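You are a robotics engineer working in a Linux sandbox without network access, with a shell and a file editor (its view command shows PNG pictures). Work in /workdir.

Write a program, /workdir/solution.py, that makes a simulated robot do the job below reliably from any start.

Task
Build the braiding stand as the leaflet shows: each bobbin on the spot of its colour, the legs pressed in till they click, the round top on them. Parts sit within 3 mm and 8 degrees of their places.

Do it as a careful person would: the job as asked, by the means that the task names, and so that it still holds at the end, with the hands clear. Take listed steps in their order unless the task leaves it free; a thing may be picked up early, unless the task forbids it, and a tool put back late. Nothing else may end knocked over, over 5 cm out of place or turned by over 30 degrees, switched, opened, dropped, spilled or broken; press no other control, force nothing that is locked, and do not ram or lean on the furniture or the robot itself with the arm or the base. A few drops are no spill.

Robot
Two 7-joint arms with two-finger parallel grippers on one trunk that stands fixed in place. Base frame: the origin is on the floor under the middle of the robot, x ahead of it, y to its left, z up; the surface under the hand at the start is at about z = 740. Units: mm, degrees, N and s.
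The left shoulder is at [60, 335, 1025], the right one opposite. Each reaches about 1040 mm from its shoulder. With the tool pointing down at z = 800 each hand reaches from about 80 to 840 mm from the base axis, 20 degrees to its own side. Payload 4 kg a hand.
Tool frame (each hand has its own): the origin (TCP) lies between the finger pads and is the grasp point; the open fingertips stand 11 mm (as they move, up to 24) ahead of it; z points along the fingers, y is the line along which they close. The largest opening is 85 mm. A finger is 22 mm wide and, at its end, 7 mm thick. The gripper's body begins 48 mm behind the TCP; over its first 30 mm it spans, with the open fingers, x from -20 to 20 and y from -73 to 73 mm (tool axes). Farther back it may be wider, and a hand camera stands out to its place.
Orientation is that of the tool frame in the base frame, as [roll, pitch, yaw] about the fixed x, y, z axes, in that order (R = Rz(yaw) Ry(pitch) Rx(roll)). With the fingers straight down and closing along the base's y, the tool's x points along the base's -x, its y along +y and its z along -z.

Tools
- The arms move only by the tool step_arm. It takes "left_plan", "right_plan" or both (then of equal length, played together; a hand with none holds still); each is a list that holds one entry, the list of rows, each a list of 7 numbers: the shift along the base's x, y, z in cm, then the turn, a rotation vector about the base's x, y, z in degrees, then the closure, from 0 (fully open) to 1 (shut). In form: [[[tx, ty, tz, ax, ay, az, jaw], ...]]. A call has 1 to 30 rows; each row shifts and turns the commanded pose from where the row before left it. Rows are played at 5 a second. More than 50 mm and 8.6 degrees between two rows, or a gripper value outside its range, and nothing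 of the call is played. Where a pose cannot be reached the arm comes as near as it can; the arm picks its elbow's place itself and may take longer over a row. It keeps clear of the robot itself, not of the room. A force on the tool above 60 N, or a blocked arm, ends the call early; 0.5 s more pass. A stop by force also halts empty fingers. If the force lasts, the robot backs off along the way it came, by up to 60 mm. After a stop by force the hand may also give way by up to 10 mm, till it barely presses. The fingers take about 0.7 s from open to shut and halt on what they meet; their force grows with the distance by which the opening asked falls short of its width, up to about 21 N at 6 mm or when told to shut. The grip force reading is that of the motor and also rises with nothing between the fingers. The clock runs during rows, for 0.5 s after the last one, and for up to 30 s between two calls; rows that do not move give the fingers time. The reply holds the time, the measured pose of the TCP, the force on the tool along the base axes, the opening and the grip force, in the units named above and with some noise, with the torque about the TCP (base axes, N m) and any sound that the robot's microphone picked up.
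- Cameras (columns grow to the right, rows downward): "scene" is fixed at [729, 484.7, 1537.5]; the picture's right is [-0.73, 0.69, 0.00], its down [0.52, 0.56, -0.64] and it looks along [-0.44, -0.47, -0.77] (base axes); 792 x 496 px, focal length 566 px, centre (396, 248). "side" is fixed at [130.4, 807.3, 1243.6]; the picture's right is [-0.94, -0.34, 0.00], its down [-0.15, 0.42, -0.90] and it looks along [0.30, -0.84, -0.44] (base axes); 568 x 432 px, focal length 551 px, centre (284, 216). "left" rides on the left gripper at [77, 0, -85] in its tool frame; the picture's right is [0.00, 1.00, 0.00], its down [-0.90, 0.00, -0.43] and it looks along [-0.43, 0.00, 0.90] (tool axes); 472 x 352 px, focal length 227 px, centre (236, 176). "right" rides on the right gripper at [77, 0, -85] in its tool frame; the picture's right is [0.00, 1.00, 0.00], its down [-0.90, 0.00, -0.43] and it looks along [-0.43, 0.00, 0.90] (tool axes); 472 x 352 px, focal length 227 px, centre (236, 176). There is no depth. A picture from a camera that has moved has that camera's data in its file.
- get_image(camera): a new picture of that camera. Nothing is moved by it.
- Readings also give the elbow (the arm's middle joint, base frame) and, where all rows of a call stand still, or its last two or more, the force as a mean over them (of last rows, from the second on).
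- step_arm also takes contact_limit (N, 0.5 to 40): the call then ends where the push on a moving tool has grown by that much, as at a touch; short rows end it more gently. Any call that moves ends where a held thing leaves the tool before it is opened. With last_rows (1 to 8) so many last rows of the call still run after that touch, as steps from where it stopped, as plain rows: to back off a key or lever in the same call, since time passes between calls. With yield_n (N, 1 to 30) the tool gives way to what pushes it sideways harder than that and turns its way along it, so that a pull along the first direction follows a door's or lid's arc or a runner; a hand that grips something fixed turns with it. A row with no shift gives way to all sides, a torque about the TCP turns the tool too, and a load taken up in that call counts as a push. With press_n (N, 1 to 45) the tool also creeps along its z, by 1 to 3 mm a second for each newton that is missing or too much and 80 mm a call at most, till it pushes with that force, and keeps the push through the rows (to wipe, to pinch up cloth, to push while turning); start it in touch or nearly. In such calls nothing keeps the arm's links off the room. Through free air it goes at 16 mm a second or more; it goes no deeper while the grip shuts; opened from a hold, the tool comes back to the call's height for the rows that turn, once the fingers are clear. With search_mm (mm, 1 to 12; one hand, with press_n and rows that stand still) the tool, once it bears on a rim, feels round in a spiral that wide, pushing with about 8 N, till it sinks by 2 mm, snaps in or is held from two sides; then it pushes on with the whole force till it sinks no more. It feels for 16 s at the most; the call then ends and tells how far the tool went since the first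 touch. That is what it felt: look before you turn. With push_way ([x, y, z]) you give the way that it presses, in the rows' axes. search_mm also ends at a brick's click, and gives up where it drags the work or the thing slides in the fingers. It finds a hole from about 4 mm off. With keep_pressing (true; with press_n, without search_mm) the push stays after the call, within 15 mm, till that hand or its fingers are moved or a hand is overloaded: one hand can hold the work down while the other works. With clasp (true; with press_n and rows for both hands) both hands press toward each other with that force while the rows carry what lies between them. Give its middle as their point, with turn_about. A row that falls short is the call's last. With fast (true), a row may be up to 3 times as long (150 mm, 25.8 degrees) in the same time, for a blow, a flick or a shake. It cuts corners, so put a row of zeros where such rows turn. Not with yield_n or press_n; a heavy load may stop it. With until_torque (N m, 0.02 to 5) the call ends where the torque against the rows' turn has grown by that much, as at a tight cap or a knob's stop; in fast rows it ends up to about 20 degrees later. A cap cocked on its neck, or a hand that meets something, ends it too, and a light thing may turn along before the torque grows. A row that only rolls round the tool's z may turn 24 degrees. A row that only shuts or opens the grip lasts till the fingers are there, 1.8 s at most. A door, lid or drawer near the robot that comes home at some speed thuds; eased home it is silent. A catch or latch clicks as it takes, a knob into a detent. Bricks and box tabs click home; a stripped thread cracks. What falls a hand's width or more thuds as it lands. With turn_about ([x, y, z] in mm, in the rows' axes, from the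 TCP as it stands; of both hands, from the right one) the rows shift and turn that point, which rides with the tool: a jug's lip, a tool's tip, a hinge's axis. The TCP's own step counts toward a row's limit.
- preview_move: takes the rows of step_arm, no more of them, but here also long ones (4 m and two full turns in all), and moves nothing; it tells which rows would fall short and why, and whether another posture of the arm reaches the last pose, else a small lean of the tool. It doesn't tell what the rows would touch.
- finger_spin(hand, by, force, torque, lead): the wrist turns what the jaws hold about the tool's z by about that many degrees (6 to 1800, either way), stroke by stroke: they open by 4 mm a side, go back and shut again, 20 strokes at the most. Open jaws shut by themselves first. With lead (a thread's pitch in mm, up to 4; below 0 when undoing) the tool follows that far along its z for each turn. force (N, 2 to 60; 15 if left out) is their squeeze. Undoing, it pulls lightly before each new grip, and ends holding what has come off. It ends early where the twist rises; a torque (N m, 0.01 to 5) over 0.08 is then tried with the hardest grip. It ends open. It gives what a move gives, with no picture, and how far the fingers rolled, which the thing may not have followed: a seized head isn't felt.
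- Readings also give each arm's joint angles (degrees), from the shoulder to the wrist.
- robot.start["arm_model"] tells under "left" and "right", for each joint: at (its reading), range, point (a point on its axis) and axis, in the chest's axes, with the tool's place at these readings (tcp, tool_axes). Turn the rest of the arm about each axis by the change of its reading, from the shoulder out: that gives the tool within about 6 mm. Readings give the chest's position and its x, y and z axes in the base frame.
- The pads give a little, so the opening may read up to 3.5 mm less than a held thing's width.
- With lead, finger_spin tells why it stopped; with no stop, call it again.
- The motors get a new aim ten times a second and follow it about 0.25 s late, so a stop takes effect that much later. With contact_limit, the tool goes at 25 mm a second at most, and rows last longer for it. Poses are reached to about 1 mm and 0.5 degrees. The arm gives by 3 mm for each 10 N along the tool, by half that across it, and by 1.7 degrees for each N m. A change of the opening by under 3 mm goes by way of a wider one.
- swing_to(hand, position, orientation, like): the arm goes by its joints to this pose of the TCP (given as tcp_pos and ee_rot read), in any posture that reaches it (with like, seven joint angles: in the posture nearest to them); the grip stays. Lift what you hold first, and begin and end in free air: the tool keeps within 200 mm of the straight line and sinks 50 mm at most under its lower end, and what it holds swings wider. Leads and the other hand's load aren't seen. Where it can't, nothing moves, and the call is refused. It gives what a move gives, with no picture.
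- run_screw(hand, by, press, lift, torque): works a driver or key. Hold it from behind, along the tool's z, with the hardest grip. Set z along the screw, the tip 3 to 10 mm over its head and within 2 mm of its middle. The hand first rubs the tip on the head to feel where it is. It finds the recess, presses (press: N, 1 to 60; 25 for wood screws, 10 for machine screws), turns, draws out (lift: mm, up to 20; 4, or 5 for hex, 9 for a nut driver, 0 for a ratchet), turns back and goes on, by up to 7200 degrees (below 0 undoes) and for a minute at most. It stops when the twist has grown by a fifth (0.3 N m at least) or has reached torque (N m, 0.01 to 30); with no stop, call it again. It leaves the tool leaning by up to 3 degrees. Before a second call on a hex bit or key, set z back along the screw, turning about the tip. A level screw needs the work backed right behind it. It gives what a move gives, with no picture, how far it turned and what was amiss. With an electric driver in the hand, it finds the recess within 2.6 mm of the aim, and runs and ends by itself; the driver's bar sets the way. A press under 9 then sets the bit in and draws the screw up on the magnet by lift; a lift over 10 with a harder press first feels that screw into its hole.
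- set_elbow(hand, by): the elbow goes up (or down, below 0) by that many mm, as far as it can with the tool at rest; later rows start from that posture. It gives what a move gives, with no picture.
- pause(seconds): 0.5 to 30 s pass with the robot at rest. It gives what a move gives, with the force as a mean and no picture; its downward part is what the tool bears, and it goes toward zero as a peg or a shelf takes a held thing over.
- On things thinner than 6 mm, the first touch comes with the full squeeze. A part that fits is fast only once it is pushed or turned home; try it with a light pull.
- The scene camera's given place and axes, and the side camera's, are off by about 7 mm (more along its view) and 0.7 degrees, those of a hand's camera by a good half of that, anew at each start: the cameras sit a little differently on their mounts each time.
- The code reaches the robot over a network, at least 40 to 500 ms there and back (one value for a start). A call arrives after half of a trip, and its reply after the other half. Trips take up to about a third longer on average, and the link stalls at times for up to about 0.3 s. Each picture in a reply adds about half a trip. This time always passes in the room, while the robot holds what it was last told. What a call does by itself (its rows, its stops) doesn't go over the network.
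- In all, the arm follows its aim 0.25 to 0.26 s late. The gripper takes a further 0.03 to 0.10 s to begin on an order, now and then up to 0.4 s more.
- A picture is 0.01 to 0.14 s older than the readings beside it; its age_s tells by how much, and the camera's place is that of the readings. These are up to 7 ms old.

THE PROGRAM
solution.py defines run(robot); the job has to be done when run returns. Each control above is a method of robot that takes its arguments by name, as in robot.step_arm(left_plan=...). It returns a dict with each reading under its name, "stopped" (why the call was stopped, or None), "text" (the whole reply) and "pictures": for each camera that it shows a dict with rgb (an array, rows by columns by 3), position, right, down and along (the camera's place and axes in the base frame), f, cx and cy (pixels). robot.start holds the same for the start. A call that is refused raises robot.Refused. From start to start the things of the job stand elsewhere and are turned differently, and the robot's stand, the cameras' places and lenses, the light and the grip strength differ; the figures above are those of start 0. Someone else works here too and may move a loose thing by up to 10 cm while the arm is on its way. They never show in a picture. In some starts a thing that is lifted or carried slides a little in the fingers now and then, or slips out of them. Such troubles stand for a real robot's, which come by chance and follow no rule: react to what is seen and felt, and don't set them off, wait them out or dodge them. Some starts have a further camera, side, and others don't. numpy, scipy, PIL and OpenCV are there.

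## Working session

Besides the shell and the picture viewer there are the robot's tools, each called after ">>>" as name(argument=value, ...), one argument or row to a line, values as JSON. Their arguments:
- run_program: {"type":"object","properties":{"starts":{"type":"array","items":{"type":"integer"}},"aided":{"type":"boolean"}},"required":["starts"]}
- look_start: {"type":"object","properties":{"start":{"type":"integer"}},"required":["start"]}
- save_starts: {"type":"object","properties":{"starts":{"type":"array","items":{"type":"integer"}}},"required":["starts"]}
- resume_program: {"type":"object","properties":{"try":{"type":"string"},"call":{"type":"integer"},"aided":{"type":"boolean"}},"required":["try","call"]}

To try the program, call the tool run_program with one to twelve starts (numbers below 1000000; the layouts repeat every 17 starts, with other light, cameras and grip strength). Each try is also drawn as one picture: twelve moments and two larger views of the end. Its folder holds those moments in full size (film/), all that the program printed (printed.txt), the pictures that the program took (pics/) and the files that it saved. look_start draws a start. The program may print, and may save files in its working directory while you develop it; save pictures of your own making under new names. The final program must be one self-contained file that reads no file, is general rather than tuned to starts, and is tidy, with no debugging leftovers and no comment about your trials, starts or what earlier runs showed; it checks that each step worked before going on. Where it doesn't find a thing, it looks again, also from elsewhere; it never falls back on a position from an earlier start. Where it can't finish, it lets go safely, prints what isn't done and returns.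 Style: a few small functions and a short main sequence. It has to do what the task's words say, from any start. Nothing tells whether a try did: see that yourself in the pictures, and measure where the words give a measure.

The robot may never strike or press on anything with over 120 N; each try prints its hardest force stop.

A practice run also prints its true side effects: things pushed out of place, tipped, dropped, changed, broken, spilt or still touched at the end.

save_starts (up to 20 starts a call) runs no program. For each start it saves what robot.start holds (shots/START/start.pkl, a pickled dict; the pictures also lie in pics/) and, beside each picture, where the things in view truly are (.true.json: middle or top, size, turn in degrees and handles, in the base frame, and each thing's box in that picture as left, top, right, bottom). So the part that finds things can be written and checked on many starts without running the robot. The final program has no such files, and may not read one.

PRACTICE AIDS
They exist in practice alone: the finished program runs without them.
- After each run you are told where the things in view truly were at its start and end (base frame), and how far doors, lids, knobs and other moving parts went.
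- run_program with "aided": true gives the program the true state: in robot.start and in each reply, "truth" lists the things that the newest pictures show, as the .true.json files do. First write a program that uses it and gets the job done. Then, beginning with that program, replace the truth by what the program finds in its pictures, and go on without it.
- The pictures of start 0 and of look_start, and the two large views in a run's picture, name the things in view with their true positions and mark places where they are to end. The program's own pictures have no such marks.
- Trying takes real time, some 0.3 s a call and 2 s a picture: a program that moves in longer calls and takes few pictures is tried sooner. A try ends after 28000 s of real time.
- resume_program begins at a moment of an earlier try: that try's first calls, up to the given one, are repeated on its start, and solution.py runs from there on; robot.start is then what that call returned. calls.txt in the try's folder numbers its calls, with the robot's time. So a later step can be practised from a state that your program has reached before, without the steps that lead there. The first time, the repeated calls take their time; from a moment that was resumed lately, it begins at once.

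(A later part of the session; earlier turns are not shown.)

```bash
cd /workdir; ls runs/003_start0 runs/003_start0/pics | grep -v json; cat runs/003_start0/calls.txt | cut -c1-200 | head -8; head -5 runs/003_start0/printed.txt; python3 - <<'E'
import pickle,cv2,numpy as np
L=pickle.load(open('runs/003_start0/log.pkl','rb'))
ims=[]
for tag,c,r,last in L:
    p=r['pictures'][c]
    if c=='right': print(tag,last['right_joint angles'],p['position'],p['age_s'])
    ims.append(p['rgb'][...,::-1])
cv2.imwrite('tmp/a.png',np.vstack([np.hstack([cv2.resize(i[:260,60:360],None,fx=2,fy=2) for i in ims[k:k+2]]) for k in (0,2)]))
cv2.imwrite('tmp/b.png',np.vstack([np.hstack(ims[k:k+3]) for k in (4,7,10)]))
print(L[0][2]['pictures']['side'].keys())
E
```

```text
runs/003_start0:
calls.txt
film
film.png
log.pkl
pics
printed.txt
solution.py

runs/003_start0/pics:
000_left.png
000_right.png
000_scene.png
000_side.png
002_side.png
005_side.png
007_side.png
010_side.png
015_right.png
017_right.png
020_right.png
023_right.png
025_right.png
028_right.png
030_right.png
033_right.png
035_right.png
1 1.8 s step_arm
2 2.3 s get_image
3 5.9 s step_arm
4 6.4 s get_image
5 8.5 s step_arm
6 9.0 s get_image
7 11.2 s step_arm
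8 11.6 s get_image
<class 'list'> ['Refused', 'start']
move left [ 420.  330. 1080.] err [-1.6  1.9  1.9] [-0.1 -0.1 -0. ] t 1.8 F [-0.1, 0.3, -0.6] w 85.3 0.0 None []
time_s: 1.8
left_tcp_pos: [418.4, 331.9, 1081.9]
left_ee_rot: [-179.9, 0.1, -180.0]
base [26.1, 36.3, -25.9, 87.4, 17.3, 60.4, 123.7] [354.7   6.2 987.5] 0.028
base [25.4, 43.9, -24.2, 84.5, 20.1, 55.9, 125.1] [393.4   8.3 930.8] 0.033
base [18.5, 41.3, -44.6, 86.4, 30.8, 64.9, 171.0] [381.8 -44.8 989.4] 0.056
base [31.1, 32.4, -15.7, 91.4, 9.7, 57.7, 70.3] [382.9  56.3 989.1] 0.056
base [38.9, 27.3, -7.3, 84.6, 3.7, 68.0, 43.0] [ 411.2   82.8 1059.7] 0.051
base [26.2, 26.1, -30.1, 80.9, 13.2, 76.5, 123.4] [ 312.9    5.2 1107.9] 0.036
top [-5.7, 27.1, -24.7, 104.2, 13.9, 51.7, 154.9] [ 392.6 -240.1  983.2] 0.048
bob [8.7, 12.2, -30.5, 141.4, 13.5, 28.7, 129.1] [ 163.7 -201.2  937.2] 0.038
weight [34.5, 25.1, -26.2, 121.1, 17.6, 37.8, 107.3] [181.7 -49.  934.9] 0.052
dict_keys(['position', 'right', 'down', 'along', 'f', 'cx', 'cy', 'age_s', 'rgb'])
```

View /workdir/tmp/a.png

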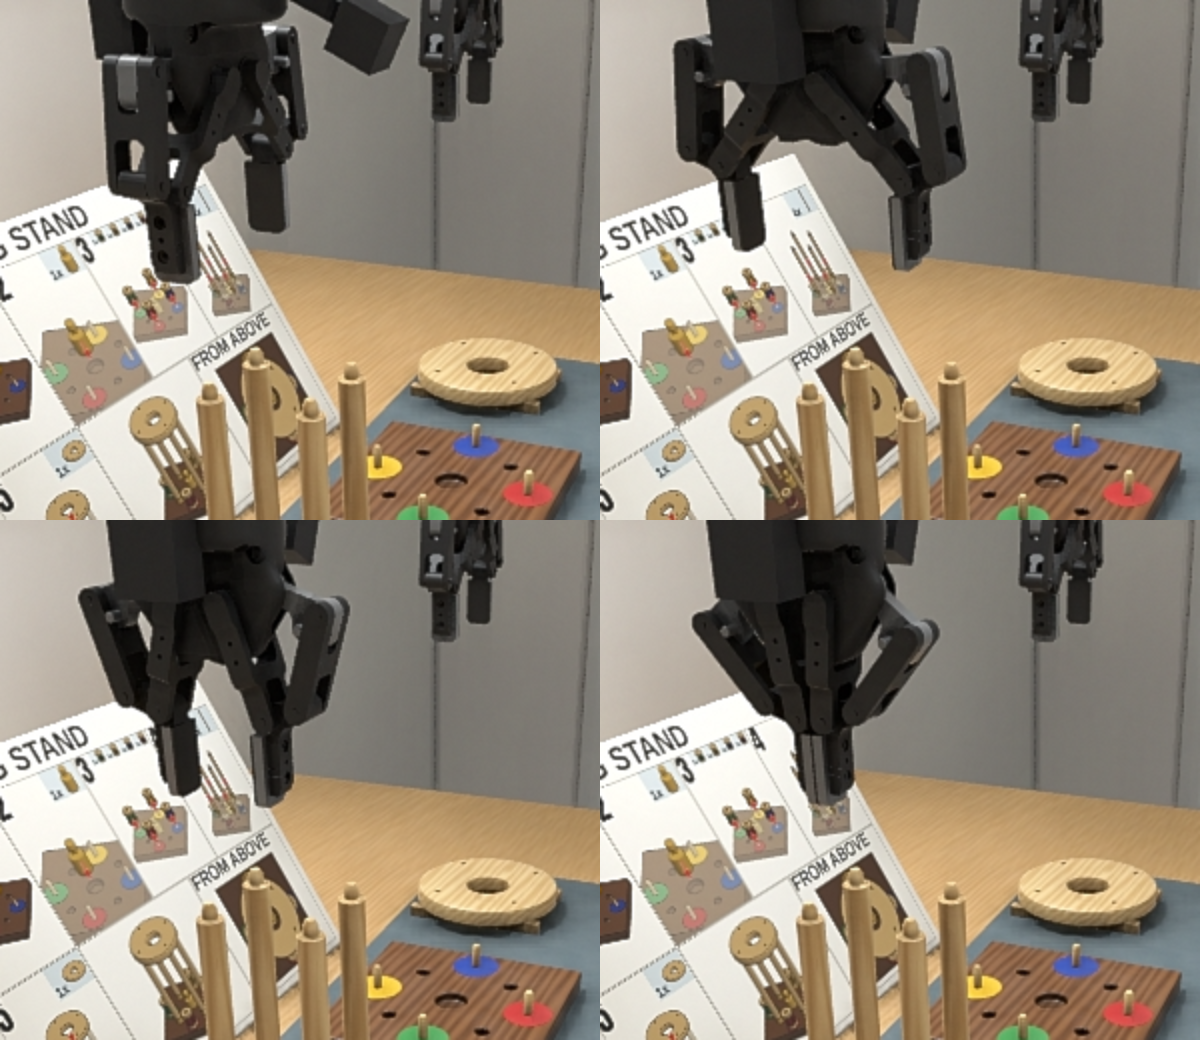

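View /workdir/tmp/b.png

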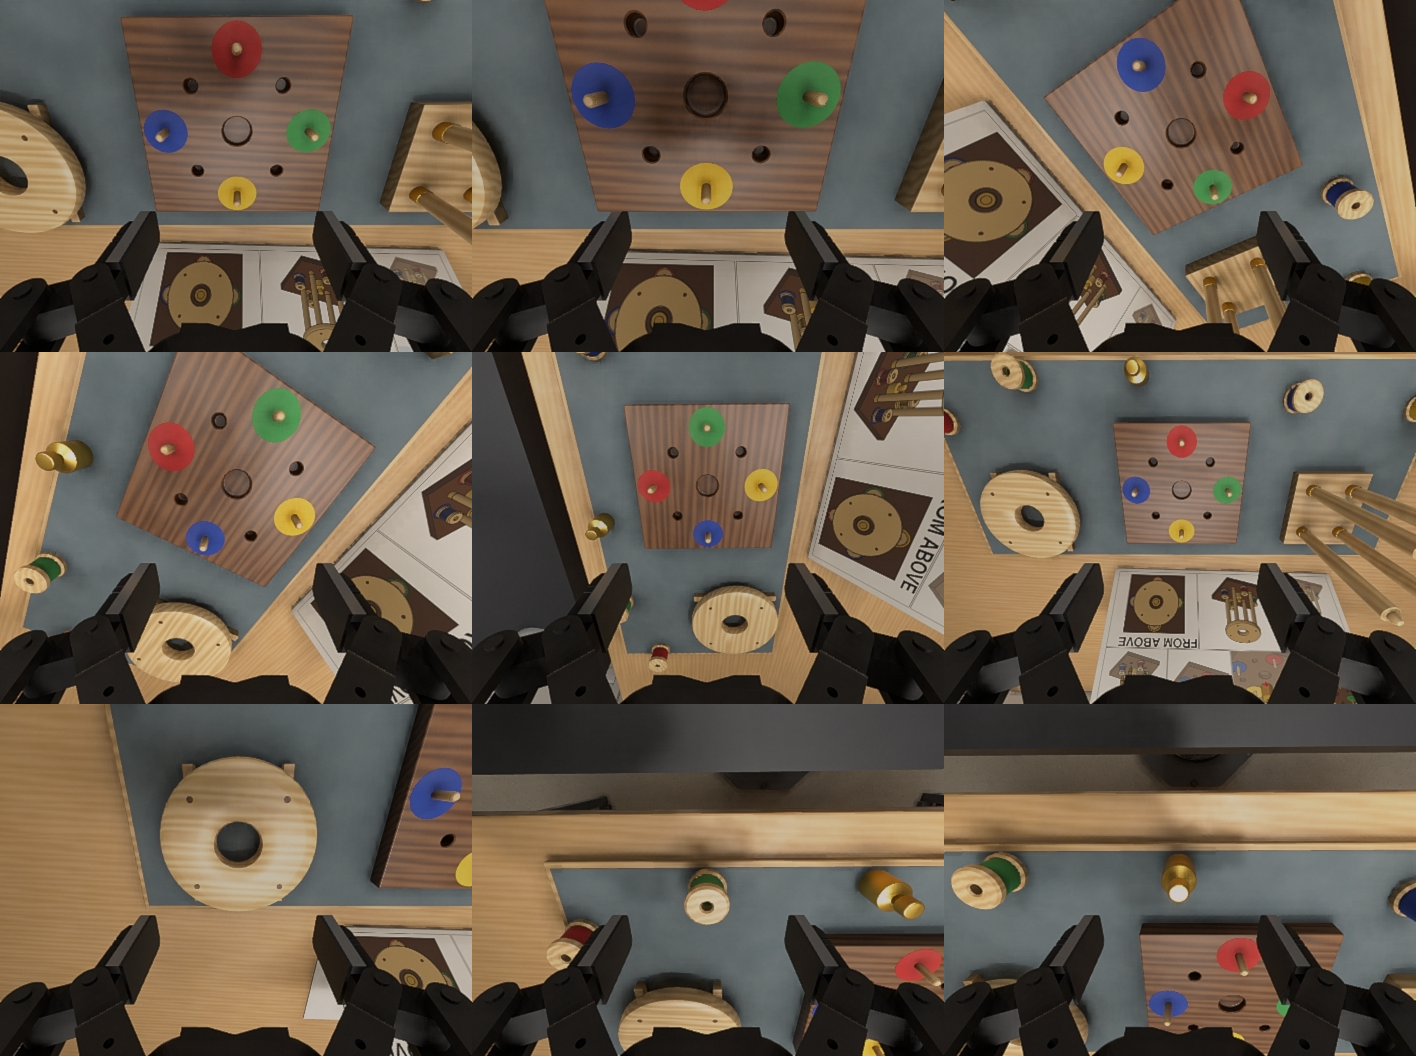

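```bash
cd /workdir && cat > dev/fit0.py <<'E'
import pickle,cv2,numpy as np,sys
from scipy.optimize import least_squares
from scipy.ndimage import map_coordinates
from scipy.spatial.transform import Rotation as Rot
L=pickle.load(open('runs/003_start0/log.pkl','rb'))
P=[r['pictures'][c] for t,c,r,l in L if t=='base']
def cam(p,m):
    R=np.array([p['right'],p['down'],p['along']]).T
    U,_,V=np.linalg.svd(R);R=U@V
    return p['position']+R@m[:3],R@Rot.from_rotvec(m[3:6],degrees=True).as_matrix()
def proj(p,m,X):
    o,R=cam(p,m);q=(X-o)@R
    u=q[...,:2]/q[...,2:]
    return u*(1+m[7]*(u**2).sum(-1,keepdims=True))*p['f']*(1+m[6])+[p['cx']-.5,p['cy']-.5]
a=np.linspace(0,2*np.pi,48,endpoint=False);C=np.c_[np.cos(a),np.sin(a),0*a]
def model(g):
    x,y,z,yaw,rs,rd,h,rh,rc=g
    cs=[([rs,0],rd),([-rs,0],rd),([0,rs],rd),([0,-rs],rd)]+[([i*h,j*h],rh) for i in(-1,1) for j in(-1,1)]+[([0,0],rc)]
    R=Rot.from_euler('z',yaw,degrees=True).as_matrix()
    return np.vstack([(np.array([*c,0])+r*C)@R.T+[x,y,z] for c,r in cs]),np.vstack([np.c_[-C[:,1],C[:,0],0*a]@R.T]*9)
th=np.r_[np.zeros(8),410,5,774,0,68,21,41,7,15]
for w in [6,4,3,2,2,2]:
    obs=[]
    X,T=model(th[8:])
    for p in P:
        u=proj(p,th,X);t=proj(p,th,X+T*.1)-u;t/=np.linalg.norm(t,axis=1)[:,None];n=t[:,::-1]*[1,-1]
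        s=np.arange(-w-1,w+1.01,.25);q=u[:,None]+s[None,:,None]*n[:,None]
        v=np.stack([map_coordinates(p['rgb'][...,k].astype(float),[q[...,1],q[...,0]],order=3,mode='nearest') for k in range(3)],-1)
        g=np.linalg.norm(v[:,8:]-v[:,:-8],axis=2);k=g.argmax(1)
        ok=(g.max(1)>20)&(k>0)&(k<g.shape[1]-1)&(u[:,1]>2)&(u[:,1]<210)
        obs.append((ok,u+s[4:-4][k][:,None]*n,n))
    def res(t):
        X,_=model(t[8:]);return np.concatenate([((proj(p,t,X)-e)*n).sum(1)[ok] for p,(ok,e,n) in zip(P,obs)]+([t[6:8]*1e4] if len(sys.argv)>1 else []))
    r=least_squares(res,th,loss='cauchy',f_scale=.5,x_scale='jac');th=r.x
    print(th.round(3),np.median(abs(r.fun)),len(r.fun))
pickle.dump(th,open('tmp/th0.pkl','wb'))
E
python3 dev/fit0.py; python3 dev/fit0.py fix
```

```text
[ 1.07000e+00 -1.12400e+00  3.23400e+00  1.37000e-01 -4.69000e-01
  8.00000e-02 -3.00000e-03 -6.00000e-03  4.11118e+02  6.61500e+00
  7.64475e+02  1.11000e-01  7.02120e+01  2.14100e+01  4.19520e+01
  6.59300e+00  1.51870e+01] 0.21752163957198223 2477
[ 1.04200e+00 -8.43000e-01  3.02600e+00  1.77000e-01 -4.57000e-01
  7.70000e-02 -3.00000e-03 -1.00000e-02  4.11119e+02  6.63400e+00
  7.64548e+02  1.12000e-01  7.03620e+01  2.15370e+01  4.20050e+01
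  6.80800e+00  1.53180e+01] 0.16283770195438327 2531
[ 1.03600e+00  9.90000e-02  1.15500e+00  1.69000e-01 -4.53000e-01
  6.60000e-02 -3.00000e-03 -1.10000e-02  4.11113e+02  6.63700e+00
  7.66852e+02  1.24000e-01  7.03240e+01  2.15310e+01  4.19890e+01
  6.80600e+00  1.52790e+01] 0.238088593499102 2520
[ 1.0210e+00  6.0000e-01  2.1500e-01  1.6600e-01 -4.5100e-01  7.0000e-02
 -4.0000e-03 -1.2000e-02  4.1111e+02  6.6270e+00  7.6803e+02  1.2300e-01
  7.0330e+01  2.1533e+01  4.2000e+01  6.8120e+00  1.5287e+01] 0.242010984102969 2525
[ 1.03800e+00  1.54000e-01  1.19600e+00  1.64000e-01 -4.53000e-01
  5.60000e-02 -4.00000e-03 -1.20000e-02  4.11113e+02  6.62900e+00
  7.67012e+02  1.33000e-01  7.03300e+01  2.15310e+01  4.19960e+01
  6.81100e+00  1.52860e+01] 0.24611878481530802 2526
[ 1.02800e+00  5.51000e-01  3.24000e-01  1.65000e-01 -4.54000e-01
  6.90000e-02 -4.00000e-03 -1.20000e-02  4.11109e+02  6.62600e+00
  7.67922e+02  1.23000e-01  7.03270e+01  2.15310e+01  4.20000e+01
  6.81100e+00  1.52900e+01] 0.24602640967732287 2527
[ 1.07000e+00 -1.24500e+00  2.90900e+00  1.51000e-01 -4.70000e-01
  8.80000e-02  0.00000e+00 -0.00000e+00  4.11121e+02  6.61000e+00
  7.64186e+02  1.05000e-01  7.01260e+01  2.13730e+01  4.19140e+01
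  6.58400e+00  1.51900e+01] 0.2201218884664209 2479
[ 1.05400e+00 -8.32000e-01  2.22800e+00  1.91000e-01 -4.59000e-01
  8.00000e-02  0.00000e+00 -0.00000e+00  4.11121e+02  6.63000e+00
  7.64548e+02  1.09000e-01  7.02560e+01  2.14900e+01  4.19810e+01
  6.81300e+00  1.53270e+01] 0.17544514642936054 2533
[ 1.05200e+00 -7.41000e-01  2.00900e+00  1.86000e-01 -4.57000e-01
  7.90000e-02  0.00000e+00 -0.00000e+00  4.11120e+02  6.63700e+00
  7.64806e+02  1.11000e-01  7.02480e+01  2.14880e+01  4.19720e+01
  6.81600e+00  1.53000e+01] 0.24344345584504629 2523
[ 1.06200e+00 -2.41000e-01  9.82000e-01  1.86000e-01 -4.57000e-01
  6.50000e-02  0.00000e+00 -0.00000e+00  4.11117e+02  6.63300e+00
  7.66008e+02  1.24000e-01  7.02190e+01  2.14780e+01  4.19640e+01
  6.81600e+00  1.52980e+01] 0.24259611965253314 2528
[ 1.05400e+00 -5.39000e-01  1.59600e+00  1.87000e-01 -4.56000e-01
  7.10000e-02  0.00000e+00 -0.00000e+00  4.11118e+02  6.63600e+00
  7.65302e+02  1.18000e-01  7.02230e+01  2.14780e+01  4.19670e+01
  6.81800e+00  1.52980e+01] 0.24727544065785848 2528
[ 1.06400e+00 -5.55000e-01  1.64300e+00  1.86000e-01 -4.57000e-01
  6.30000e-02  0.00000e+00 -0.00000e+00  4.11118e+02  6.63400e+00
  7.65297e+02  1.27000e-01  7.02130e+01  2.14750e+01  4.19620e+01
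  6.81700e+00  1.52970e+01] 0.24591426367686856 2528
```

```bash
cd /workdir && cat > dev/xlib.py <<'E'
import numpy as np, time, pickle
from scipy.spatial.transform import Rotation as Rot
DOWN=np.diag([-1.,1,-1])
def Rz(d): return Rot.from_euler('z',d,degrees=True).as_matrix()
def Ry(d): return Rot.from_euler('y',d,degrees=True).as_matrix()
def Rx(d): return Rot.from_euler('x',d,degrees=True).as_matrix()
class X:
    def __init__(s,robot):
        s.r=robot; s.last=robot.start; s.jaw={'left':0.,'right':0.}; s.log=[]
        s.cmd={h:s.pose(h) for h in s.jaw}
    def pose(s,h):
        return np.array(s.last[h+'_tcp_pos'],float),Rot.from_euler('xyz',s.last[h+'_ee_rot'],degrees=True).as_matrix()
    def rep(s,h,what):
        p,R=s.cmd[h]; q,Q=s.pose(h)
        print(what,h,q.round(1),'err',(q-p).round(1),np.degrees(Rot.from_matrix(Q@R.T).as_rotvec()).round(1),'t',s.last['time_s'],'F',s.last[h+'_wrist_force'],'M',s.last[h+'_moment'],'w',s.last[h+'_gripper_width'],s.last[h+'_finger_force'],s.last['stopped'],s.extra())
    def extra(s):
        return [l for l in s.last['text'].split('\n') if not l.startswith(('left_','right_','chest','time_s')) and 'joints allow' not in l]
    def move(s,h,p=None,R=None,jaw=None,step=35,hold=0,d=None,**kw):
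        p0,R0=s.cmd[h]
        p=p0 if p is None else np.array(p,float); R=R0 if R is None else R
        if d is not None: p=p+d
        if jaw is not None: s.jaw[h]=jaw
        rv=np.degrees(Rot.from_matrix(R@R0.T).as_rotvec())
        n=int(max(1,np.ceil(np.linalg.norm(p-p0)/step),np.ceil(np.linalg.norm(rv)/8)))
        rows=[[*((p-p0)/n/10),*(rv/n),s.jaw[h]]]*n+[[0]*6+[s.jaw[h]]]*hold
        rows=[[float(v) for v in r] for r in rows]
        for i in range(0,len(rows),30):
            s.last=s.r.step_arm(**{h+'_plan':[rows[i:i+30]]},**kw)
        s.cmd[h]=(p,R)
        s.rep(h,'move')
        if s.last['stopped'] or 'press_n' in kw: s.cmd[h]=s.pose(h)
        return s.last
    def pause(s,h,t=1):
        s.last=s.r.pause(seconds=t); s.rep(h,'pause')
    def pic(s,c,tag=''):
        r=s.r.get_image(camera=c)
        s.log.append((tag,c,r,s.last)); return r
    def truth(s,c,name):
        r=s.pic(c,'truth')
        for t in r['truth']:
            if name in t['name']: print('   ',{k:v for k,v in t.items() if k!='box'})
    def save(s):
        pickle.dump(s.log,open('log.pkl','wb'))
E
cat dev/xlib.py > solution.py; cat >> solution.py <<'E'
def run(robot):
  x=X(robot)
  try:
    h='left'
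    x.move('right',[430,-250,1050]); x.pause('right');x.pause('right')
    R=Rz(-30)@DOWN
    x.move(h,[410,205,1010],R,jaw=0.55); x.pause(h); x.pause(h); x.pic(h,'legs')
    x.move(h,[410,205,930],R,step=15,hold=2); x.pic(h,'pre')
    x.move(h,jaw=1,hold=2); x.pic(h,'grip')
    x.move(h,d=[0,0,30],step=6,hold=2); x.pic(h,'lift')
    x.move(h,d=[0,0,40],step=15,hold=2)
    x.move(h,[368,47,1000],hold=2); x.pic(h,'above'); x.truth('side','leg')
    x.move('right',[368,-70,880],Rx(65)@Rz(-90)@DOWN,hold=2); x.pic('right','legside')
    x.move('right',[430,-250,1050],DOWN)
    x.move(h,[368,47,950],hold=2); x.pic(h,'near')
    x.move(h,d=[0,0,-30],step=3,contact_limit=5); x.pause(h); x.truth('side','leg')
    x.move(h,hold=10,press_n=15,search_mm=5); x.pause(h); x.truth('side','leg')
    for f in (20,30,40):
        x.move(h,hold=10,press_n=f)
    x.truth('side','leg')
    x.move(h,d=[0,0,4],step=1,contact_limit=8); x.pause(h); x.truth('side','leg')
    x.move(h,jaw=0.55,hold=2)
    x.move(h,d=[0,0,100]); x.truth('side','leg')
    x.move(h,[420,300,1080],DOWN)
    h='right'
    R=DOWN
    x.move(h,[455,-289.5,860],R,jaw=0.15,hold=3); x.pic(h,'top')
    x.move(h,[455,-289.5,782],R,step=10,hold=2,contact_limit=10); x.pic(h,'top')
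    x.move(h,jaw=1,hold=2); x.pic(h,'topgrip')
    x.move(h,d=[0,0,40],step=10,hold=3); x.pic(h,'toplift'); x.truth('scene','top')
    x.move(h,d=[-50,0,200],hold=3); x.pic(h,'toplift'); x.truth('scene','top')
    x.move(h,[380,-150,1060],Rx(70)@DOWN,hold=3); x.truth('side','top')
    x.move('left',[380,40,1120],Rx(-80)@Rz(90)@DOWN,hold=3); x.pic('left','under')
  finally: x.save()
E
```

```text
(no output)
```

>>> run_program(
  starts=[0],
  aided=true,
)

```text
start 0: the program ran to its end; ended at 112 s after 55 calls; force stops 0; side effects: braid top is still touched; picture: runs/004_start0/film.png
truly, at the start (base frame, mm): round braiding top middle [455.0, -240.0, 773.0], turned -90.0 degrees; red silk bobbin middle [313.0, -333.0, 771.0], turned -21.0 degrees; blue silk bobbin middle [286.0, 162.0, 771.0], turned -75.0 degrees; yellow silk bobbin middle [297.0, 332.0, 771.0], turned -45.0 degrees; green silk bobbin middle [259.0, -205.0, 771.0], turned -33.0 degrees; brass counterweight middle [257.0, -52.0, 776.0], turned -10.0 degrees; stand leg middle [410.0, 265.0, 860.0], turned -90.0 degrees; stand leg middle [410.0, 205.0, 860.0], turned -90.0 degrees; stand leg middle [480.0, 265.0, 860.0], turned -90.0 degrees; stand leg middle [480.0, 205.0, 860.0], turned -90.0 degrees; braiding stand base middle [410.0, 5.0, 773.0], turned -90.0 degrees; braiding stand board middle [390.0, 5.0, 756.0], turned -90.0 degrees; braiding stand leaflet middle [677.0, 83.0, 873.0], turned -92.0 degrees
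truly, at the end (base frame, mm): round braiding top middle [381.0, -125.0, 1101.0], turned -91.0 degrees; red silk bobbin middle [313.0, -333.0, 771.0], turned -21.0 degrees; blue silk bobbin middle [286.0, 162.0, 771.0], turned -75.0 degrees; yellow silk bobbin middle [297.0, 332.0, 771.0], turned -45.0 degrees; green silk bobbin middle [259.0, -205.0, 771.0], turned -33.0 degrees; brass counterweight middle [257.0, -52.0, 776.0], turned -10.0 degrees; stand leg middle [410.0, 265.0, 860.0], turned -90.0 degrees; stand leg middle [364.0, 51.0, 860.0], turned -88.0 degrees; stand leg middle [480.0, 265.0, 860.0], turned -90.0 degrees; stand leg middle [480.0, 205.0, 860.0], turned -90.0 degrees; braiding stand base middle [406.0, 9.0, 773.0], turned -90.0 degrees; braiding stand board middle [390.0, 5.0, 756.0], turned -90.0 degrees; braiding stand leaflet middle [677.0, 83.0, 873.0], turned -92.0 degrees
8.0, 204.0], 'yaw': -90.0, 'tilt': 0, 'foot_top_z': [758.0, 962.0]}
move left [363.   50.6 913.7] err [-0.5 -0.6  0.1] [-0.1  0.   0.1] t 78.7 F [0.1, 0.3, 0.9] M [-0.03, 0.07, -0.02] w 38.9 0.0 None []
move left [ 363.3   50.8 1012.8] err [-0.2 -0.4 -0.8] [-0.1 -0.2  0.1] t 80.3 F [-0.8, -0.3, 0.0] M [0.03, 0.0, 0.01] w 38.9 0.0 None []
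    {'name': 'stand leg', 'centre': [410.0, 265.0, 860.0], 'size': [18.0, 18.0, 204.0], 'yaw': -90.0, 'tilt': 0, 'foot_top_z': [758.0, 962.0]}
    {'name': 'stand leg', 'centre': [364.0, 51.0, 860.0], 'size': [18.0, 18.0, 204.0], 'yaw': -88.0, 'tilt': 0, 'foot_top_z': [758.0, 962.0]}
    {'name': 'stand leg', 'centre': [480.0, 265.0, 860.0], 'size': [18.0, 18.0, 204.0], 'yaw': -90.0, 'tilt': 0, 'foot_top_z': [758.0, 962.0]}
    {'name': 'stand leg', 'centre': [480.0, 205.0, 860.0], 'size': [18.0, 18.0, 204.0], 'yaw': -90.0, 'tilt': 0, 'foot_top_z': [758.0, 962.0]}
move left [ 422.4  297.1 1081.2] err [ 2.4 -2.9  1.2] [-0.3  0.1  0.3] t 83.5 F [0.4, -1.1, 0.4] M [-0.03, -0.01, -0.01] w 38.9 0.1 None []
move right [ 455.  -287.9  861.5] err [0.  1.6 1.5] [-0.1 -0.1  0.1] t 86.2 F [0.0, -0.5, -0.5] M [-0.02, 0.01, -0.01] w 72.3 0.1 None []
move right [ 456.1 -289.3  781.8] err [ 1.1  0.2 -0.2] [-0.1 -0.1  0.1] t 91.3 F [-0.2, 0.8, 0.6] M [-0.02, 0.0, -0.02] w 71.9 0.1 None []
move right [ 456.6 -289.2  782.3] err [1.6 0.3 0.3] [-0.1 -0.1  0.1] t 93.9 F [-0.9, 0.9, 2.1] M [-0.07, 0.04, -0.03] w 54.8 20.8 None []
move right [ 455.7 -288.9  821.8] err [ 0.7  0.6 -0.2] [-0.2 -0.2  0.1] t 96.9 F [0.2, -0.3, -2.4] M [-0.07, 0.0, 0.0] w 54.8 20.4 None []
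    {'name': 'round braiding top', 'centre': [456.0, -241.0, 812.0], 'size': [150.0, 150.0, 18.0], 'yaw': -90.0, 'tilt': 0, 'foot_top_z': [803.0, 822.0]}
move right [ 406.3 -290.3 1023.4] err [ 1.3 -0.8  1.4] [-0.2 -0.2  0.1] t 101.0 F [-0.5, 0.1, -2.0] M [-0.08, -0.01, 0.01] w 54.8 20.4 None []
    {'name': 'round braiding top', 'centre': [406.0, -243.0, 1014.0], 'size': [150.0, 150.0, 18.0], 'yaw': -90.0, 'tilt': 0, 'foot_top_z': [1005.0, 1023.0]}
move right [ 381.4 -150.3 1059.7] err [ 1.4 -0.3 -0.3] [ 0.  -0.1  0. ] t 106.0 F [0.0, -0.2, -2.0] M [-0.03, 0.01, 0.0] w 54.8 20.9 None []
    {'name': 'round braiding top', 'centre': [381.0, -125.0, 1101.0], 'size': [150.0, 150.0, 18.0], 'yaw': -91.0, 'tilt': 70, 'foot_top_z': [1027.0, 1175.0]}
move left [ 379.6   40.5 1120.7] err [-0.4  0.5  0.7] [ 0.4  0.1 -0.2] t 111.2 F [-0.1, -0.7, -0.7] M [0.01, -0.04, -0.01] w 38.9 0.0 None []
```

```bash
cd /workdir && cat > dev/mont.py <<'E'
import sys,pickle,cv2,numpy as np
def montage(ims,cols,out,size=None):
    if size: ims=[cv2.resize(i,size,interpolation=cv2.INTER_CUBIC) for i in ims]
    ims=list(ims)
    while len(ims)%cols: ims.append(0*ims[0])
    cv2.imwrite(out,np.vstack([np.hstack(ims[k:k+cols]) for k in range(0,len(ims),cols)]))
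if __name__=='__main__':
    L=pickle.load(open(sys.argv[1]+'/log.pkl','rb'))
    ims=[]
    for tag,c,r,last in L:
        if tag=='truth' or (len(sys.argv)>2 and tag not in sys.argv[2:]): continue
        a=r['pictures'][c]['rgb'][...,::-1].copy(); cv2.putText(a,tag,(5,345),0,.6,(0,0,255),1); ims.append(a)
    montage(ims,3,'tmp/a.png',(472,352))
E
grep -v "^    {" runs/004_start0/printed.txt | head -24 | cut -c1-420; grep "^    {" runs/004_start0/printed.txt | grep -v "\[480\|\[410" | cut -c1-170; python3 dev/mont.py runs/004_start0
```

```text
move right [ 428.1 -249.9 1050.3] err [-1.9  0.1  0.3] [ 0.2 -0.1  0. ] t 1.6 F [-0.5, -0.3, 0.2] M [0.07, 0.0, 0.02] w 85.2 0.1 None []
pause right [ 428.2 -249.4 1050.3] err [-1.8  0.6  0.3] [0. 0. 0.] t 3.5 F [0.1, 0.4, -0.1] M [-0.01, 0.01, 0.03] w 85.2 0.1 None []
pause right [ 428.2 -249.4 1050.3] err [-1.8  0.6  0.3] [0. 0. 0.] t 5.5 F [0.5, 0.0, 1.3] M [0.01, -0.02, -0.01] w 85.2 0.1 None []
move left [ 409.5  205.7 1010.7] err [-0.5  0.7  0.7] [-0.1 -0.  -0.2] t 7.3 F [0.2, -0.2, 0.5] M [0.02, 0.0, -0.01] w 37.9 0.0 None []
pause left [ 409.1  205.8 1010.3] err [-0.9  0.8  0.3] [-0.1  0.1 -0.2] t 9.3 F [-0.2, -0.1, -0.4] M [0.01, -0.02, 0.06] w 37.9 0.2 None []
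pause left [ 409.1  205.8 1010.3] err [-0.9  0.8  0.3] [-0.1  0.1 -0.2] t 11.2 F [0.7, -0.7, 0.4] M [0.02, -0.02, 0.02] w 37.9 0.0 None []
move left [408.8 205.4 928.9] err [-1.2  0.4 -1.1] [-0.1  0.1 -0.2] t 14.4 F [0.5, -0.4, -0.3] M [0.01, -0.01, 0.01] w 37.9 0.1 None []
move left [408.9 205.3 929.1] err [-1.1  0.3 -0.9] [-0.1  0.1 -0.2] t 17.1 F [0.2, 0.2, -0.6] M [0.0, -0.01, 0.03] w 17.6 21.0 None []
move left [409.4 205.2 959.8] err [-0.6  0.2 -0.2] [-0.1  0.1 -0.2] t 20.1 F [0.1, 0.3, -0.5] M [0.0, 0.02, -0.03] w 17.6 21.3 None []
move left [ 410.2  205.8 1000.3] err [0.2 0.8 0.3] [-0.1  0.1 -0.2] t 22.7 F [0.0, 0.2, -0.9] M [0.0, 0.03, -0.01] w 17.6 20.8 None []
move left [366.1  46.3 998.9] err [-1.9 -0.7 -1.1] [-0.1  0.1 -0.2] t 25.0 F [-0.2, 0.3, -0.2] M [0.0, 0.03, -0.02] w 17.6 20.1 None []
move right [367.6 -70.  879.2] err [-0.4  0.  -0.8] [-0.  -0.  -0.2] t 30.5 F [-0.6, 0.6, -0.8] M [0.03, 0.01, 0.0] w 85.2 0.0 None []
move right [ 431.5 -249.1 1050.8] err [1.5 0.9 0.8] [ 0.  -0.2  0.2] t 34.9 F [-0.4, 0.0, -0.1] M [0.0, -0.02, -0.02] w 85.2 0.0 None []
move left [367.6  47.4 950.1] err [-0.4  0.4  0.1] [-0.1  0.1 -0.2] t 36.7 F [0.4, -0.4, -0.2] M [0.03, 0.05, 0.03] w 17.6 20.6 None []
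move left [367.5  47.4 929.1] err [-0.5  0.4  9.1] [ 0.1  0.1 -0.2] t 40.1 F [-1.2, 0.2, 1.0] M [-0.02, 0.04, -0.01] w 17.6 21.4 stopped in row 9 (left hand): the force on the tool changed by as much as was asked; the commanded pose now lies on the row's line, as far along as the tool got ['heard: snap', "stopped in row 9 (left hand): the force on the tool changed by as much as was asked; the commanded pose now lies 
pause left [367.6  47.4 929.1] err [0.1 0.  0. ] [0. 0. 0.] t 42.1 F [-1.4, 1.1, 0.4] M [0.03, 0.03, -0.02] w 17.6 21.0 None []
move left [362.   50.4 928.4] err [-5.5  3.  -0.7] [-0.9 -0.5  0.6] t 60.3 F [-2.4, -5.9, 7.7] M [-0.14, -0.01, -0.04] w 17.6 20.7 None ['the left tool went since the first touch: [-5.7, 3.2, -0.8]']
pause left [362.   50.6 928.4] err [0.  0.2 0. ] [0.1 0.  0. ] t 62.2 F [-3.2, -6.3, 7.0] M [-0.09, -0.04, 0.0] w 17.6 21.0 None []
move left [362.3  50.4 921.5] err [ 0.3  0.  -6.9] [ 0.  -0.1  0. ] t 66.1 F [-3.5, -3.7, 17.1] M [-0.05, -0.03, 0.01] w 17.6 20.5 None []
move left [362.7  50.5 913.4] err [ 0.4  0.1 -8.1] [0.  0.1 0.1] t 69.2 F [-3.9, 0.0, 31.2] M [0.01, 0.19, -0.04] w 17.6 20.2 None []
move left [362.9  50.2 913.2] err [ 0.2 -0.3 -0.2] [ 0.  -0.1  0. ] t 72.4 F [-5.0, 0.7, 41.3] M [0.06, 0.24, 0.0] w 17.6 20.9 None []
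move left [363.5  51.2 913.6] err [ 0.6  1.  -3.6] [ 0.1 -0.  -0.1] t 74.3 F [-1.5, 3.4, 3.4] M [-0.14, -0.1, 0.02] w 17.6 20.4 stopped in row 2 (left hand): the force on the tool changed by as much as was asked; the commanded pose now lies on the row's line, as far along as the tool got ["stopped in row 2 (left hand): the force on the tool changed by as much as was asked; the commanded pose now lies on the row's lin
pause left [363.5  51.2 913.6] err [0. 0. 0.] [ 0.  -0.   0.1] t 76.3 F [-1.8, 2.6, 1.2] M [-0.05, -0.08, 0.01] w 17.6 20.4 None []
move left [363.   50.6 913.7] err [-0.5 -0.6  0.1] [-0.1  0.   0.1] t 78.7 F [0.1, 0.3, 0.9] M [-0.03, 0.07, -0.02] w 38.9 0.0 None []
    {'name': 'stand leg', 'centre': [367.0, 46.0, 930.0], 'size': [18.0, 18.0, 204.0], 'yaw': -90.0, 'tilt': 0, 'foot_top_z': [828.0, 1032.0]}
    {'name': 'stand leg', 'centre': [368.0, 47.0, 860.0], 'size': [18.0, 18.0, 204.0], 'yaw': -90.0, 'tilt': 0, 'foot_top_z': [758.0, 962.0]}
    {'name': 'stand leg', 'centre': [363.0, 50.0, 860.0], 'size': [18.0, 18.0, 204.0], 'yaw': -88.0, 'tilt': 0, 'foot_top_z': [758.0, 962.0]}
    {'name': 'stand leg', 'centre': [363.0, 50.0, 860.0], 'size': [18.0, 18.0, 204.0], 'yaw': -88.0, 'tilt': 0, 'foot_top_z': [758.0, 962.0]}
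    {'name': 'stand leg', 'centre': [364.0, 51.0, 860.0], 'size': [18.0, 18.0, 204.0], 'yaw': -88.0, 'tilt': 0, 'foot_top_z': [758.0, 962.0]}
    {'name': 'stand leg', 'centre': [364.0, 51.0, 860.0], 'size': [18.0, 18.0, 204.0], 'yaw': -88.0, 'tilt': 0, 'foot_top_z': [758.0, 962.0]}
    {'name': 'round braiding top', 'centre': [456.0, -241.0, 812.0], 'size': [150.0, 150.0, 18.0], 'yaw': -90.0, 'tilt': 0, 'foot_top_z': [803.0, 822.0]}
    {'name': 'round braiding top', 'centre': [406.0, -243.0, 1014.0], 'size': [150.0, 150.0, 18.0], 'yaw': -90.0, 'tilt': 0, 'foot_top_z': [1005.0, 1023.0]}
    {'name': 'round braiding top', 'centre': [381.0, -125.0, 1101.0], 'size': [150.0, 150.0, 18.0], 'yaw': -91.0, 'tilt': 70, 'foot_top_z': [1027.0, 1175.0]}
```

View /workdir/tmp/a.png

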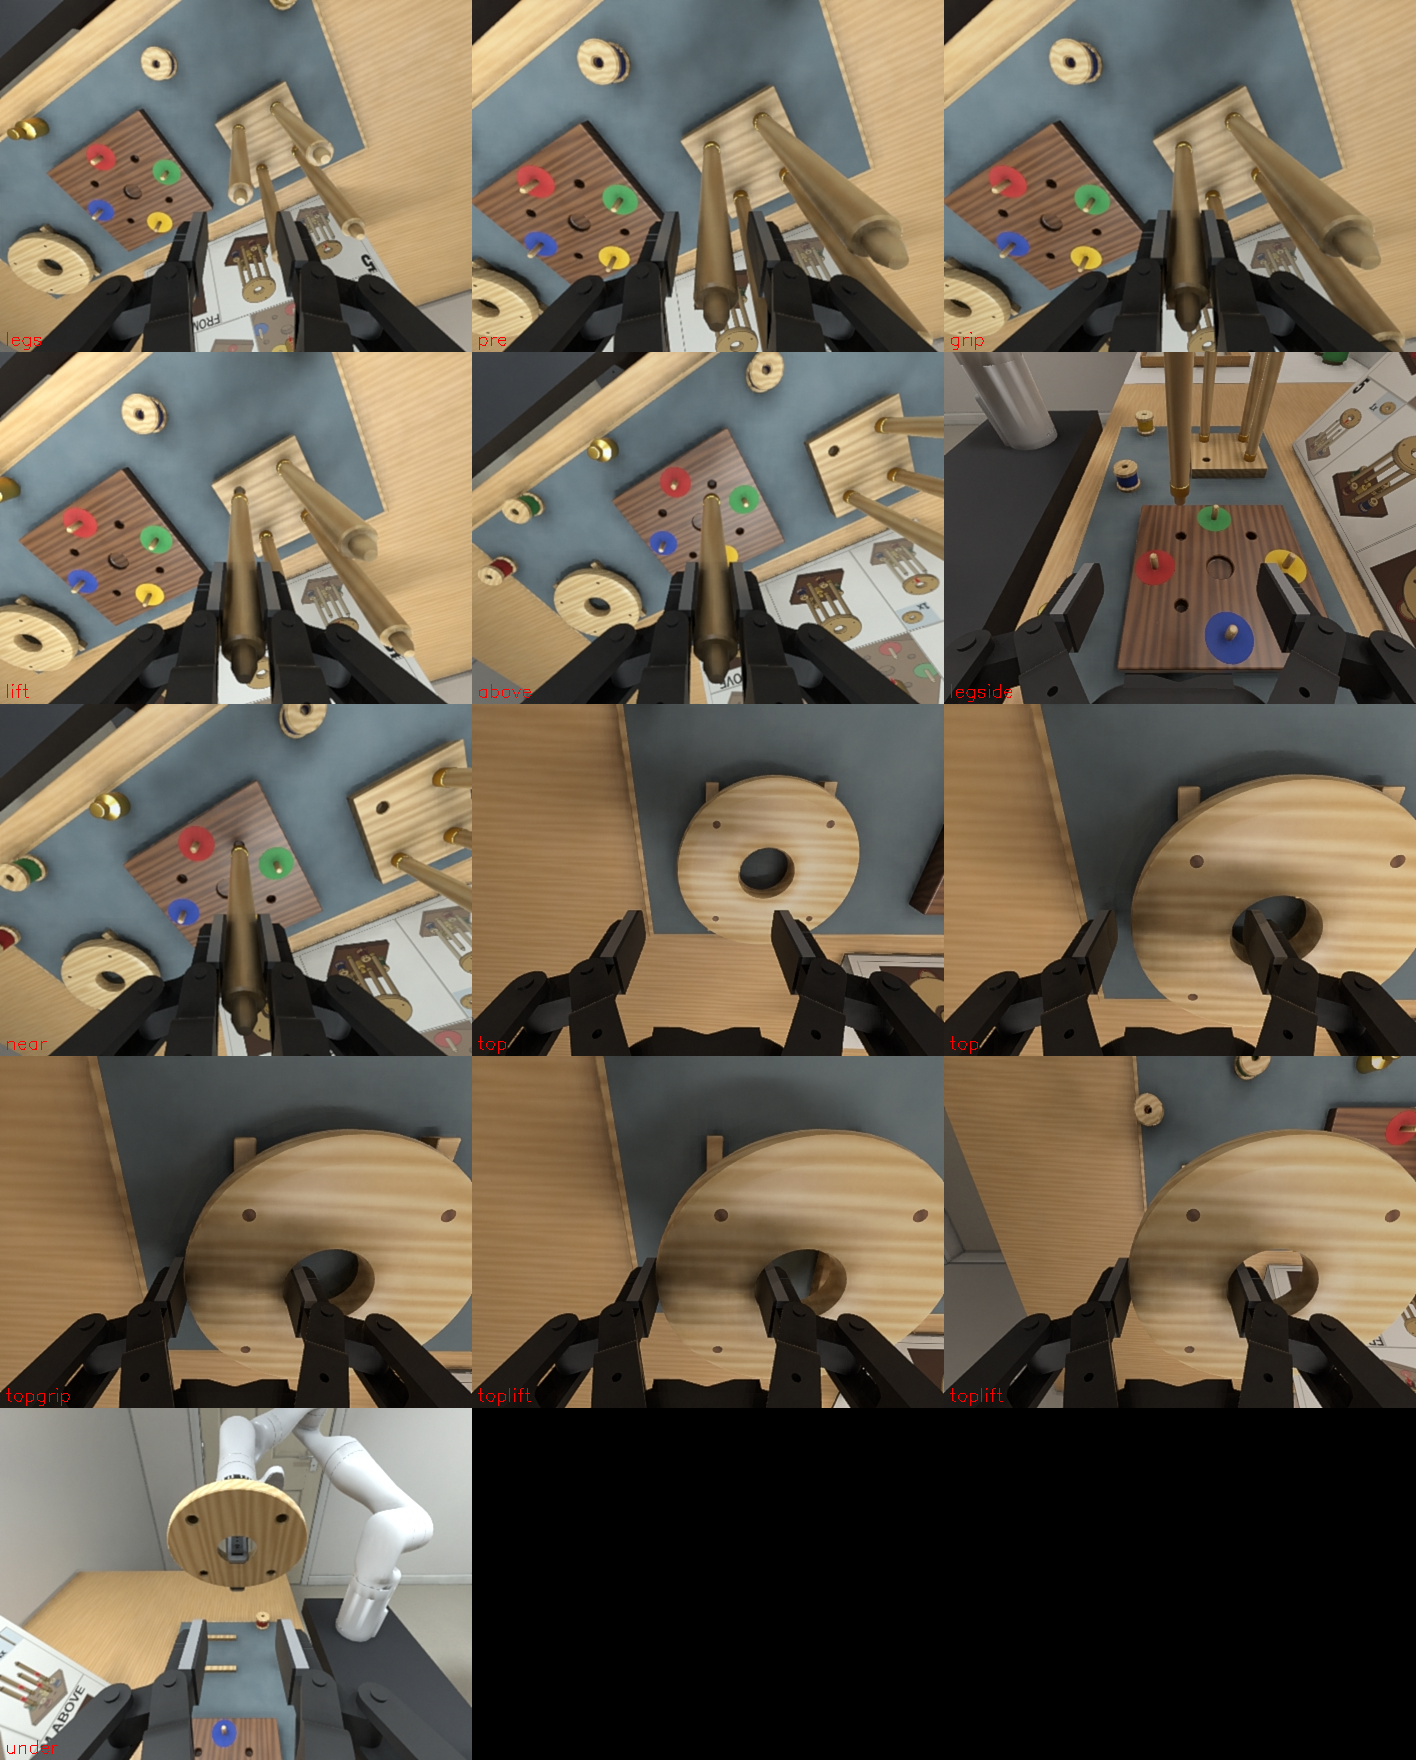

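```bash
cd /workdir && cat dev/xlib.py > solution.py; cat >> solution.py <<'E'
def look(x,h,target,dist,yaw,tilt,tag):
    R=Rz(yaw)@Ry(tilt)@DOWN
    along=R@np.array([-.43,0,.9]); along=R@np.array([-.2,0,.98])
    p=np.array(target)-dist*along-R@np.array([77,0,-85.])
    x.move(h,p,R,hold=2); x.pic(h,tag)
def run(robot):
  x=X(robot)
  try:
    T={t['name']:t for t in robot.start['truth']}
    b=np.array(T['braiding stand base']['centre']); b[2]=770
    h='right'
    x.move('left',[420,380,1100])
    for yaw,tilt in [(0,0),(-60,0),(-120,0),(0,-25),(-90,-30),(-90,20)]:
        look(x,h,b,260,yaw,tilt,'base')
    x.move(h,[400,-150,1050],DOWN)
    w=T['brass counterweight']['centre']
    for yaw,tilt in [(-90,-55),(-90,-25)]:
        look(x,h,w,170,yaw-180*0,-tilt,'weight')
    x.move(h,[400,-150,1050],DOWN)
    g=T['green silk bobbin']['centre']
    for yaw,tilt in [(0,0),(-90,-35),(-90,15)]:
        look(x,h,g,170,yaw,tilt,'bob')
    x.move(h,[400,-250,1050],DOWN)
    x.move('left',[400,120,1020],DOWN)
    x.move(h,[400,-70,1080],Rx(65)@Rz(-90)@DOWN@Rz(180),hold=2) if 0 else None
    R=Rz(90)@Ry(-64)@DOWN
    x.move(h,[400,-70,1080],Rz(45)@Ry(-40)@DOWN)
    x.move(h,[400,-70,1080],R,hold=2); x.pic(h,'hand')
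    x.move('left',None,Rz(-90)@DOWN,jaw=.4,hold=2); x.pic(h,'hand')
    x.move('left',None,Rz(-45)@DOWN,jaw=.4,hold=2); x.pic(h,'hand')
  finally: x.save()
E
```

```text
(no output)
```

>>> run_program(
  starts=[14],
  aided=true,
)

```text
start 14: the program ran to its end; ended at 57 s after 34 calls; force stops 0; side effects: none; picture: runs/005_start14/film.png
truly, at the start (base frame, mm): round braiding top middle [505.0, -190.0, 773.0], turned -90.0 degrees; red silk bobbin middle [326.0, -328.0, 759.0], turned 110.0 degrees; blue silk bobbin middle [580.0, 387.0, 771.0], turned -92.0 degrees; yellow silk bobbin middle [319.0, -37.0, 771.0], turned 134.0 degrees; green silk bobbin middle [429.0, -342.0, 758.0], turned -177.0 degrees; brass counterweight middle [288.0, -217.0, 776.0], turned 29.0 degrees; stand leg middle [460.0, 315.0, 860.0], turned -90.0 degrees; stand leg middle [460.0, 255.0, 860.0], turned -90.0 degrees; stand leg middle [530.0, 315.0, 860.0], turned -90.0 degrees; stand leg middle [530.0, 255.0, 860.0], turned -90.0 degrees; braiding stand base middle [460.0, 55.0, 773.0], turned -90.0 degrees; braiding stand board middle [440.0, 55.0, 756.0], turned -90.0 degrees; braiding stand leaflet middle [760.0, 1.0, 873.0], turned -79.0 degrees
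truly, at the end (base frame, mm): round braiding top middle [505.0, -190.0, 773.0], turned -90.0 degrees; red silk bobbin middle [326.0, -328.0, 759.0], turned 110.0 degrees; blue silk bobbin middle [580.0, 387.0, 771.0], turned -92.0 degrees; yellow silk bobbin middle [319.0, -37.0, 771.0], turned 134.0 degrees; green silk bobbin middle [429.0, -342.0, 758.0], turned -177.0 degrees; brass counterweight middle [288.0, -217.0, 776.0], turned 29.0 degrees; stand leg middle [460.0, 315.0, 860.0], turned -90.0 degrees; stand leg middle [460.0, 255.0, 860.0], turned -90.0 degrees; stand leg middle [530.0, 315.0, 860.0], turned -90.0 degrees; stand leg middle [530.0, 255.0, 860.0], turned -90.0 degrees; braiding stand base middle [460.0, 55.0, 773.0], turned -90.0 degrees; braiding stand board middle [440.0, 55.0, 756.0], turned -90.0 degrees; braiding stand leaflet middle [760.0, 1.0, 873.0], turned -79.0 degrees
] w 85.3 0.0 None []
move right [447.3  33.2 940.3] err [-0.2 -0.1  0.5] [0.3 0.1 0.3] t 8.8 F [-0.1, 0.7, 0.3] M [0.0, -0.02, -0.02] w 85.3 0.1 None []
move right [410.4  55.6 935.3] err [-0.5  0.6  0.8] [0. 0. 0.] t 13.2 F [0.6, 0.0, -0.3] M [0.02, 0.01, 0.02] w 85.3 0.0 None []
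move right [454.7 111.5 931.6] err [-5.3 -6.7  2. ] [ 0.6  0.5 10.4] t 16.3 F [-0.1, 0.0, -0.5] M [-0.02, -0.01, -0.03] w 85.3 0.0 None ['right hand out of reach, approached as far as the arm can: row 12 (row 12: the arm would meet the other arm; short by 6.0 mm and 8.0 degrees)']
move right [453.9 -33.3 922.3] err [-6.1 -6.7  1.3] [ 0.6 -7.6  7.1] t 19.1 F [-0.4, 0.5, -0.5] M [0.02, -0.01, -0.02] w 85.3 0.1 None []
move right [ 392.8 -156.4 1051.3] err [-7.2 -6.4  1.3] [4.7 0.2 9.3] t 22.2 F [0.0, -0.3, -0.3] M [0.01, 0.02, -0.01] w 85.3 0.1 None []
move right [ 283.2 -315.3  786.9] err [-4.8 -6.8 -0.7] [  0.5 -10.2   1.4] t 25.8 F [0.4, 0.6, 0.2] M [0.0, -0.02, 0.0] w 85.3 0.0 None []
move right [ 283.5 -296.7  832.1] err [-4.5 -6.2  0.3] [ 0.3 -8.3  6.4] t 27.7 F [-0.3, 0.6, 0.0] M [-0.01, -0.01, 0.01] w 85.3 0.0 None []
move right [ 395.2 -156.6 1049.5] err [-4.8 -6.6 -0.5] [4.8 0.5 9.2] t 30.8 F [-0.2, 0.2, 0.1] M [-0.05, 0.0, 0.03] w 85.3 0.0 None []
move right [ 464.6 -349.1  839.8] err [-7.4 -7.1  0.2] [4.9 0.5 9.1] t 33.6 F [-1.1, 0.4, -0.1] M [-0.02, -0.02, -0.01] w 85.3 0.1 None []
move right [ 421.4 -336.6  850.4] err [-7.6 -6.2  0.9] [ 0.6  1.3 10.3] t 37.1 F [-0.9, -0.4, 0.7] M [0.02, 0.01, -0.01] w 85.3 0.1 None []
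move right [ 423.5 -409.9  826.2] err [-5.5 -5.2  0.5] [ 0.5 -6.9  7.4] t 39.8 F [0.3, 0.4, -0.7] M [-0.03, -0.03, -0.02] w 85.3 0.0 None []
move right [ 394.4 -255.7 1050.5] err [-5.6 -5.7  0.5] [4.7 0.5 9.4] t 43.0 F [0.9, 0.4, -0.5] M [0.0, -0.01, 0.03] w 85.3 0.1 None []
move left [ 400.1  119.4 1019.8] err [ 0.1 -0.6 -0.2] [ 0.3 -0.1  0.1] t 45.1 F [-1.1, 0.3, 0.3] M [-0.01, -0.01, 0.02] w 85.4 0.0 None []
move right [ 394.   -76.2 1081.7] err [-6.  -6.2  1.7] [-1.9 -1.5 10.1] t 47.8 F [-1.1, -0.3, -0.1] M [0.0, -0.01, 0.0] w 85.3 0.1 None []
move right [ 393.6  -75.9 1081.5] err [-6.4 -5.9  1.5] [-1.8 -5.4  6. ] t 51.0 F [-0.6, -0.1, 0.3] M [-0.02, 0.04, -0.05] w 85.3 0.1 None []
move left [ 400.1  119.6 1019.6] err [ 0.1 -0.4 -0.4] [-0.2 -0.   0.1] t 54.5 F [-0.6, 0.9, 0.2] M [-0.01, 0.02, 0.03] w 51.0 0.0 None []
move left [ 400.3  119.3 1019.5] err [ 0.3 -0.7 -0.5] [0.1 0.1 0.1] t 56.8 F [-0.7, 0.4, -0.1] M [0.01, -0.01, 0.0] w 51.0 0.0 None []
```

```bash
cd /workdir && python3 - <<'E'
import sys,pickle,cv2,numpy as np
sys.path.insert(0,'dev')
from mont import montage
L=pickle.load(open('runs/005_start14/log.pkl','rb'))
g=lambda t:[r['pictures'][c]['rgb'][...,::-1] for tag,c,r,l in L if tag==t]
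montage([i[60:200,160:310] for i in g('weight')+g('bob')],5,'tmp/a.png',(375,350))
montage(g('hand'),3,'tmp/b.png')
a=cv2.imread('tmp/a.png');b=cv2.imread('tmp/b.png');b=cv2.resize(b,(1875,466))
cv2.imwrite('tmp/a.png',np.vstack([a,b]))
E
```

```text
(no output)
```

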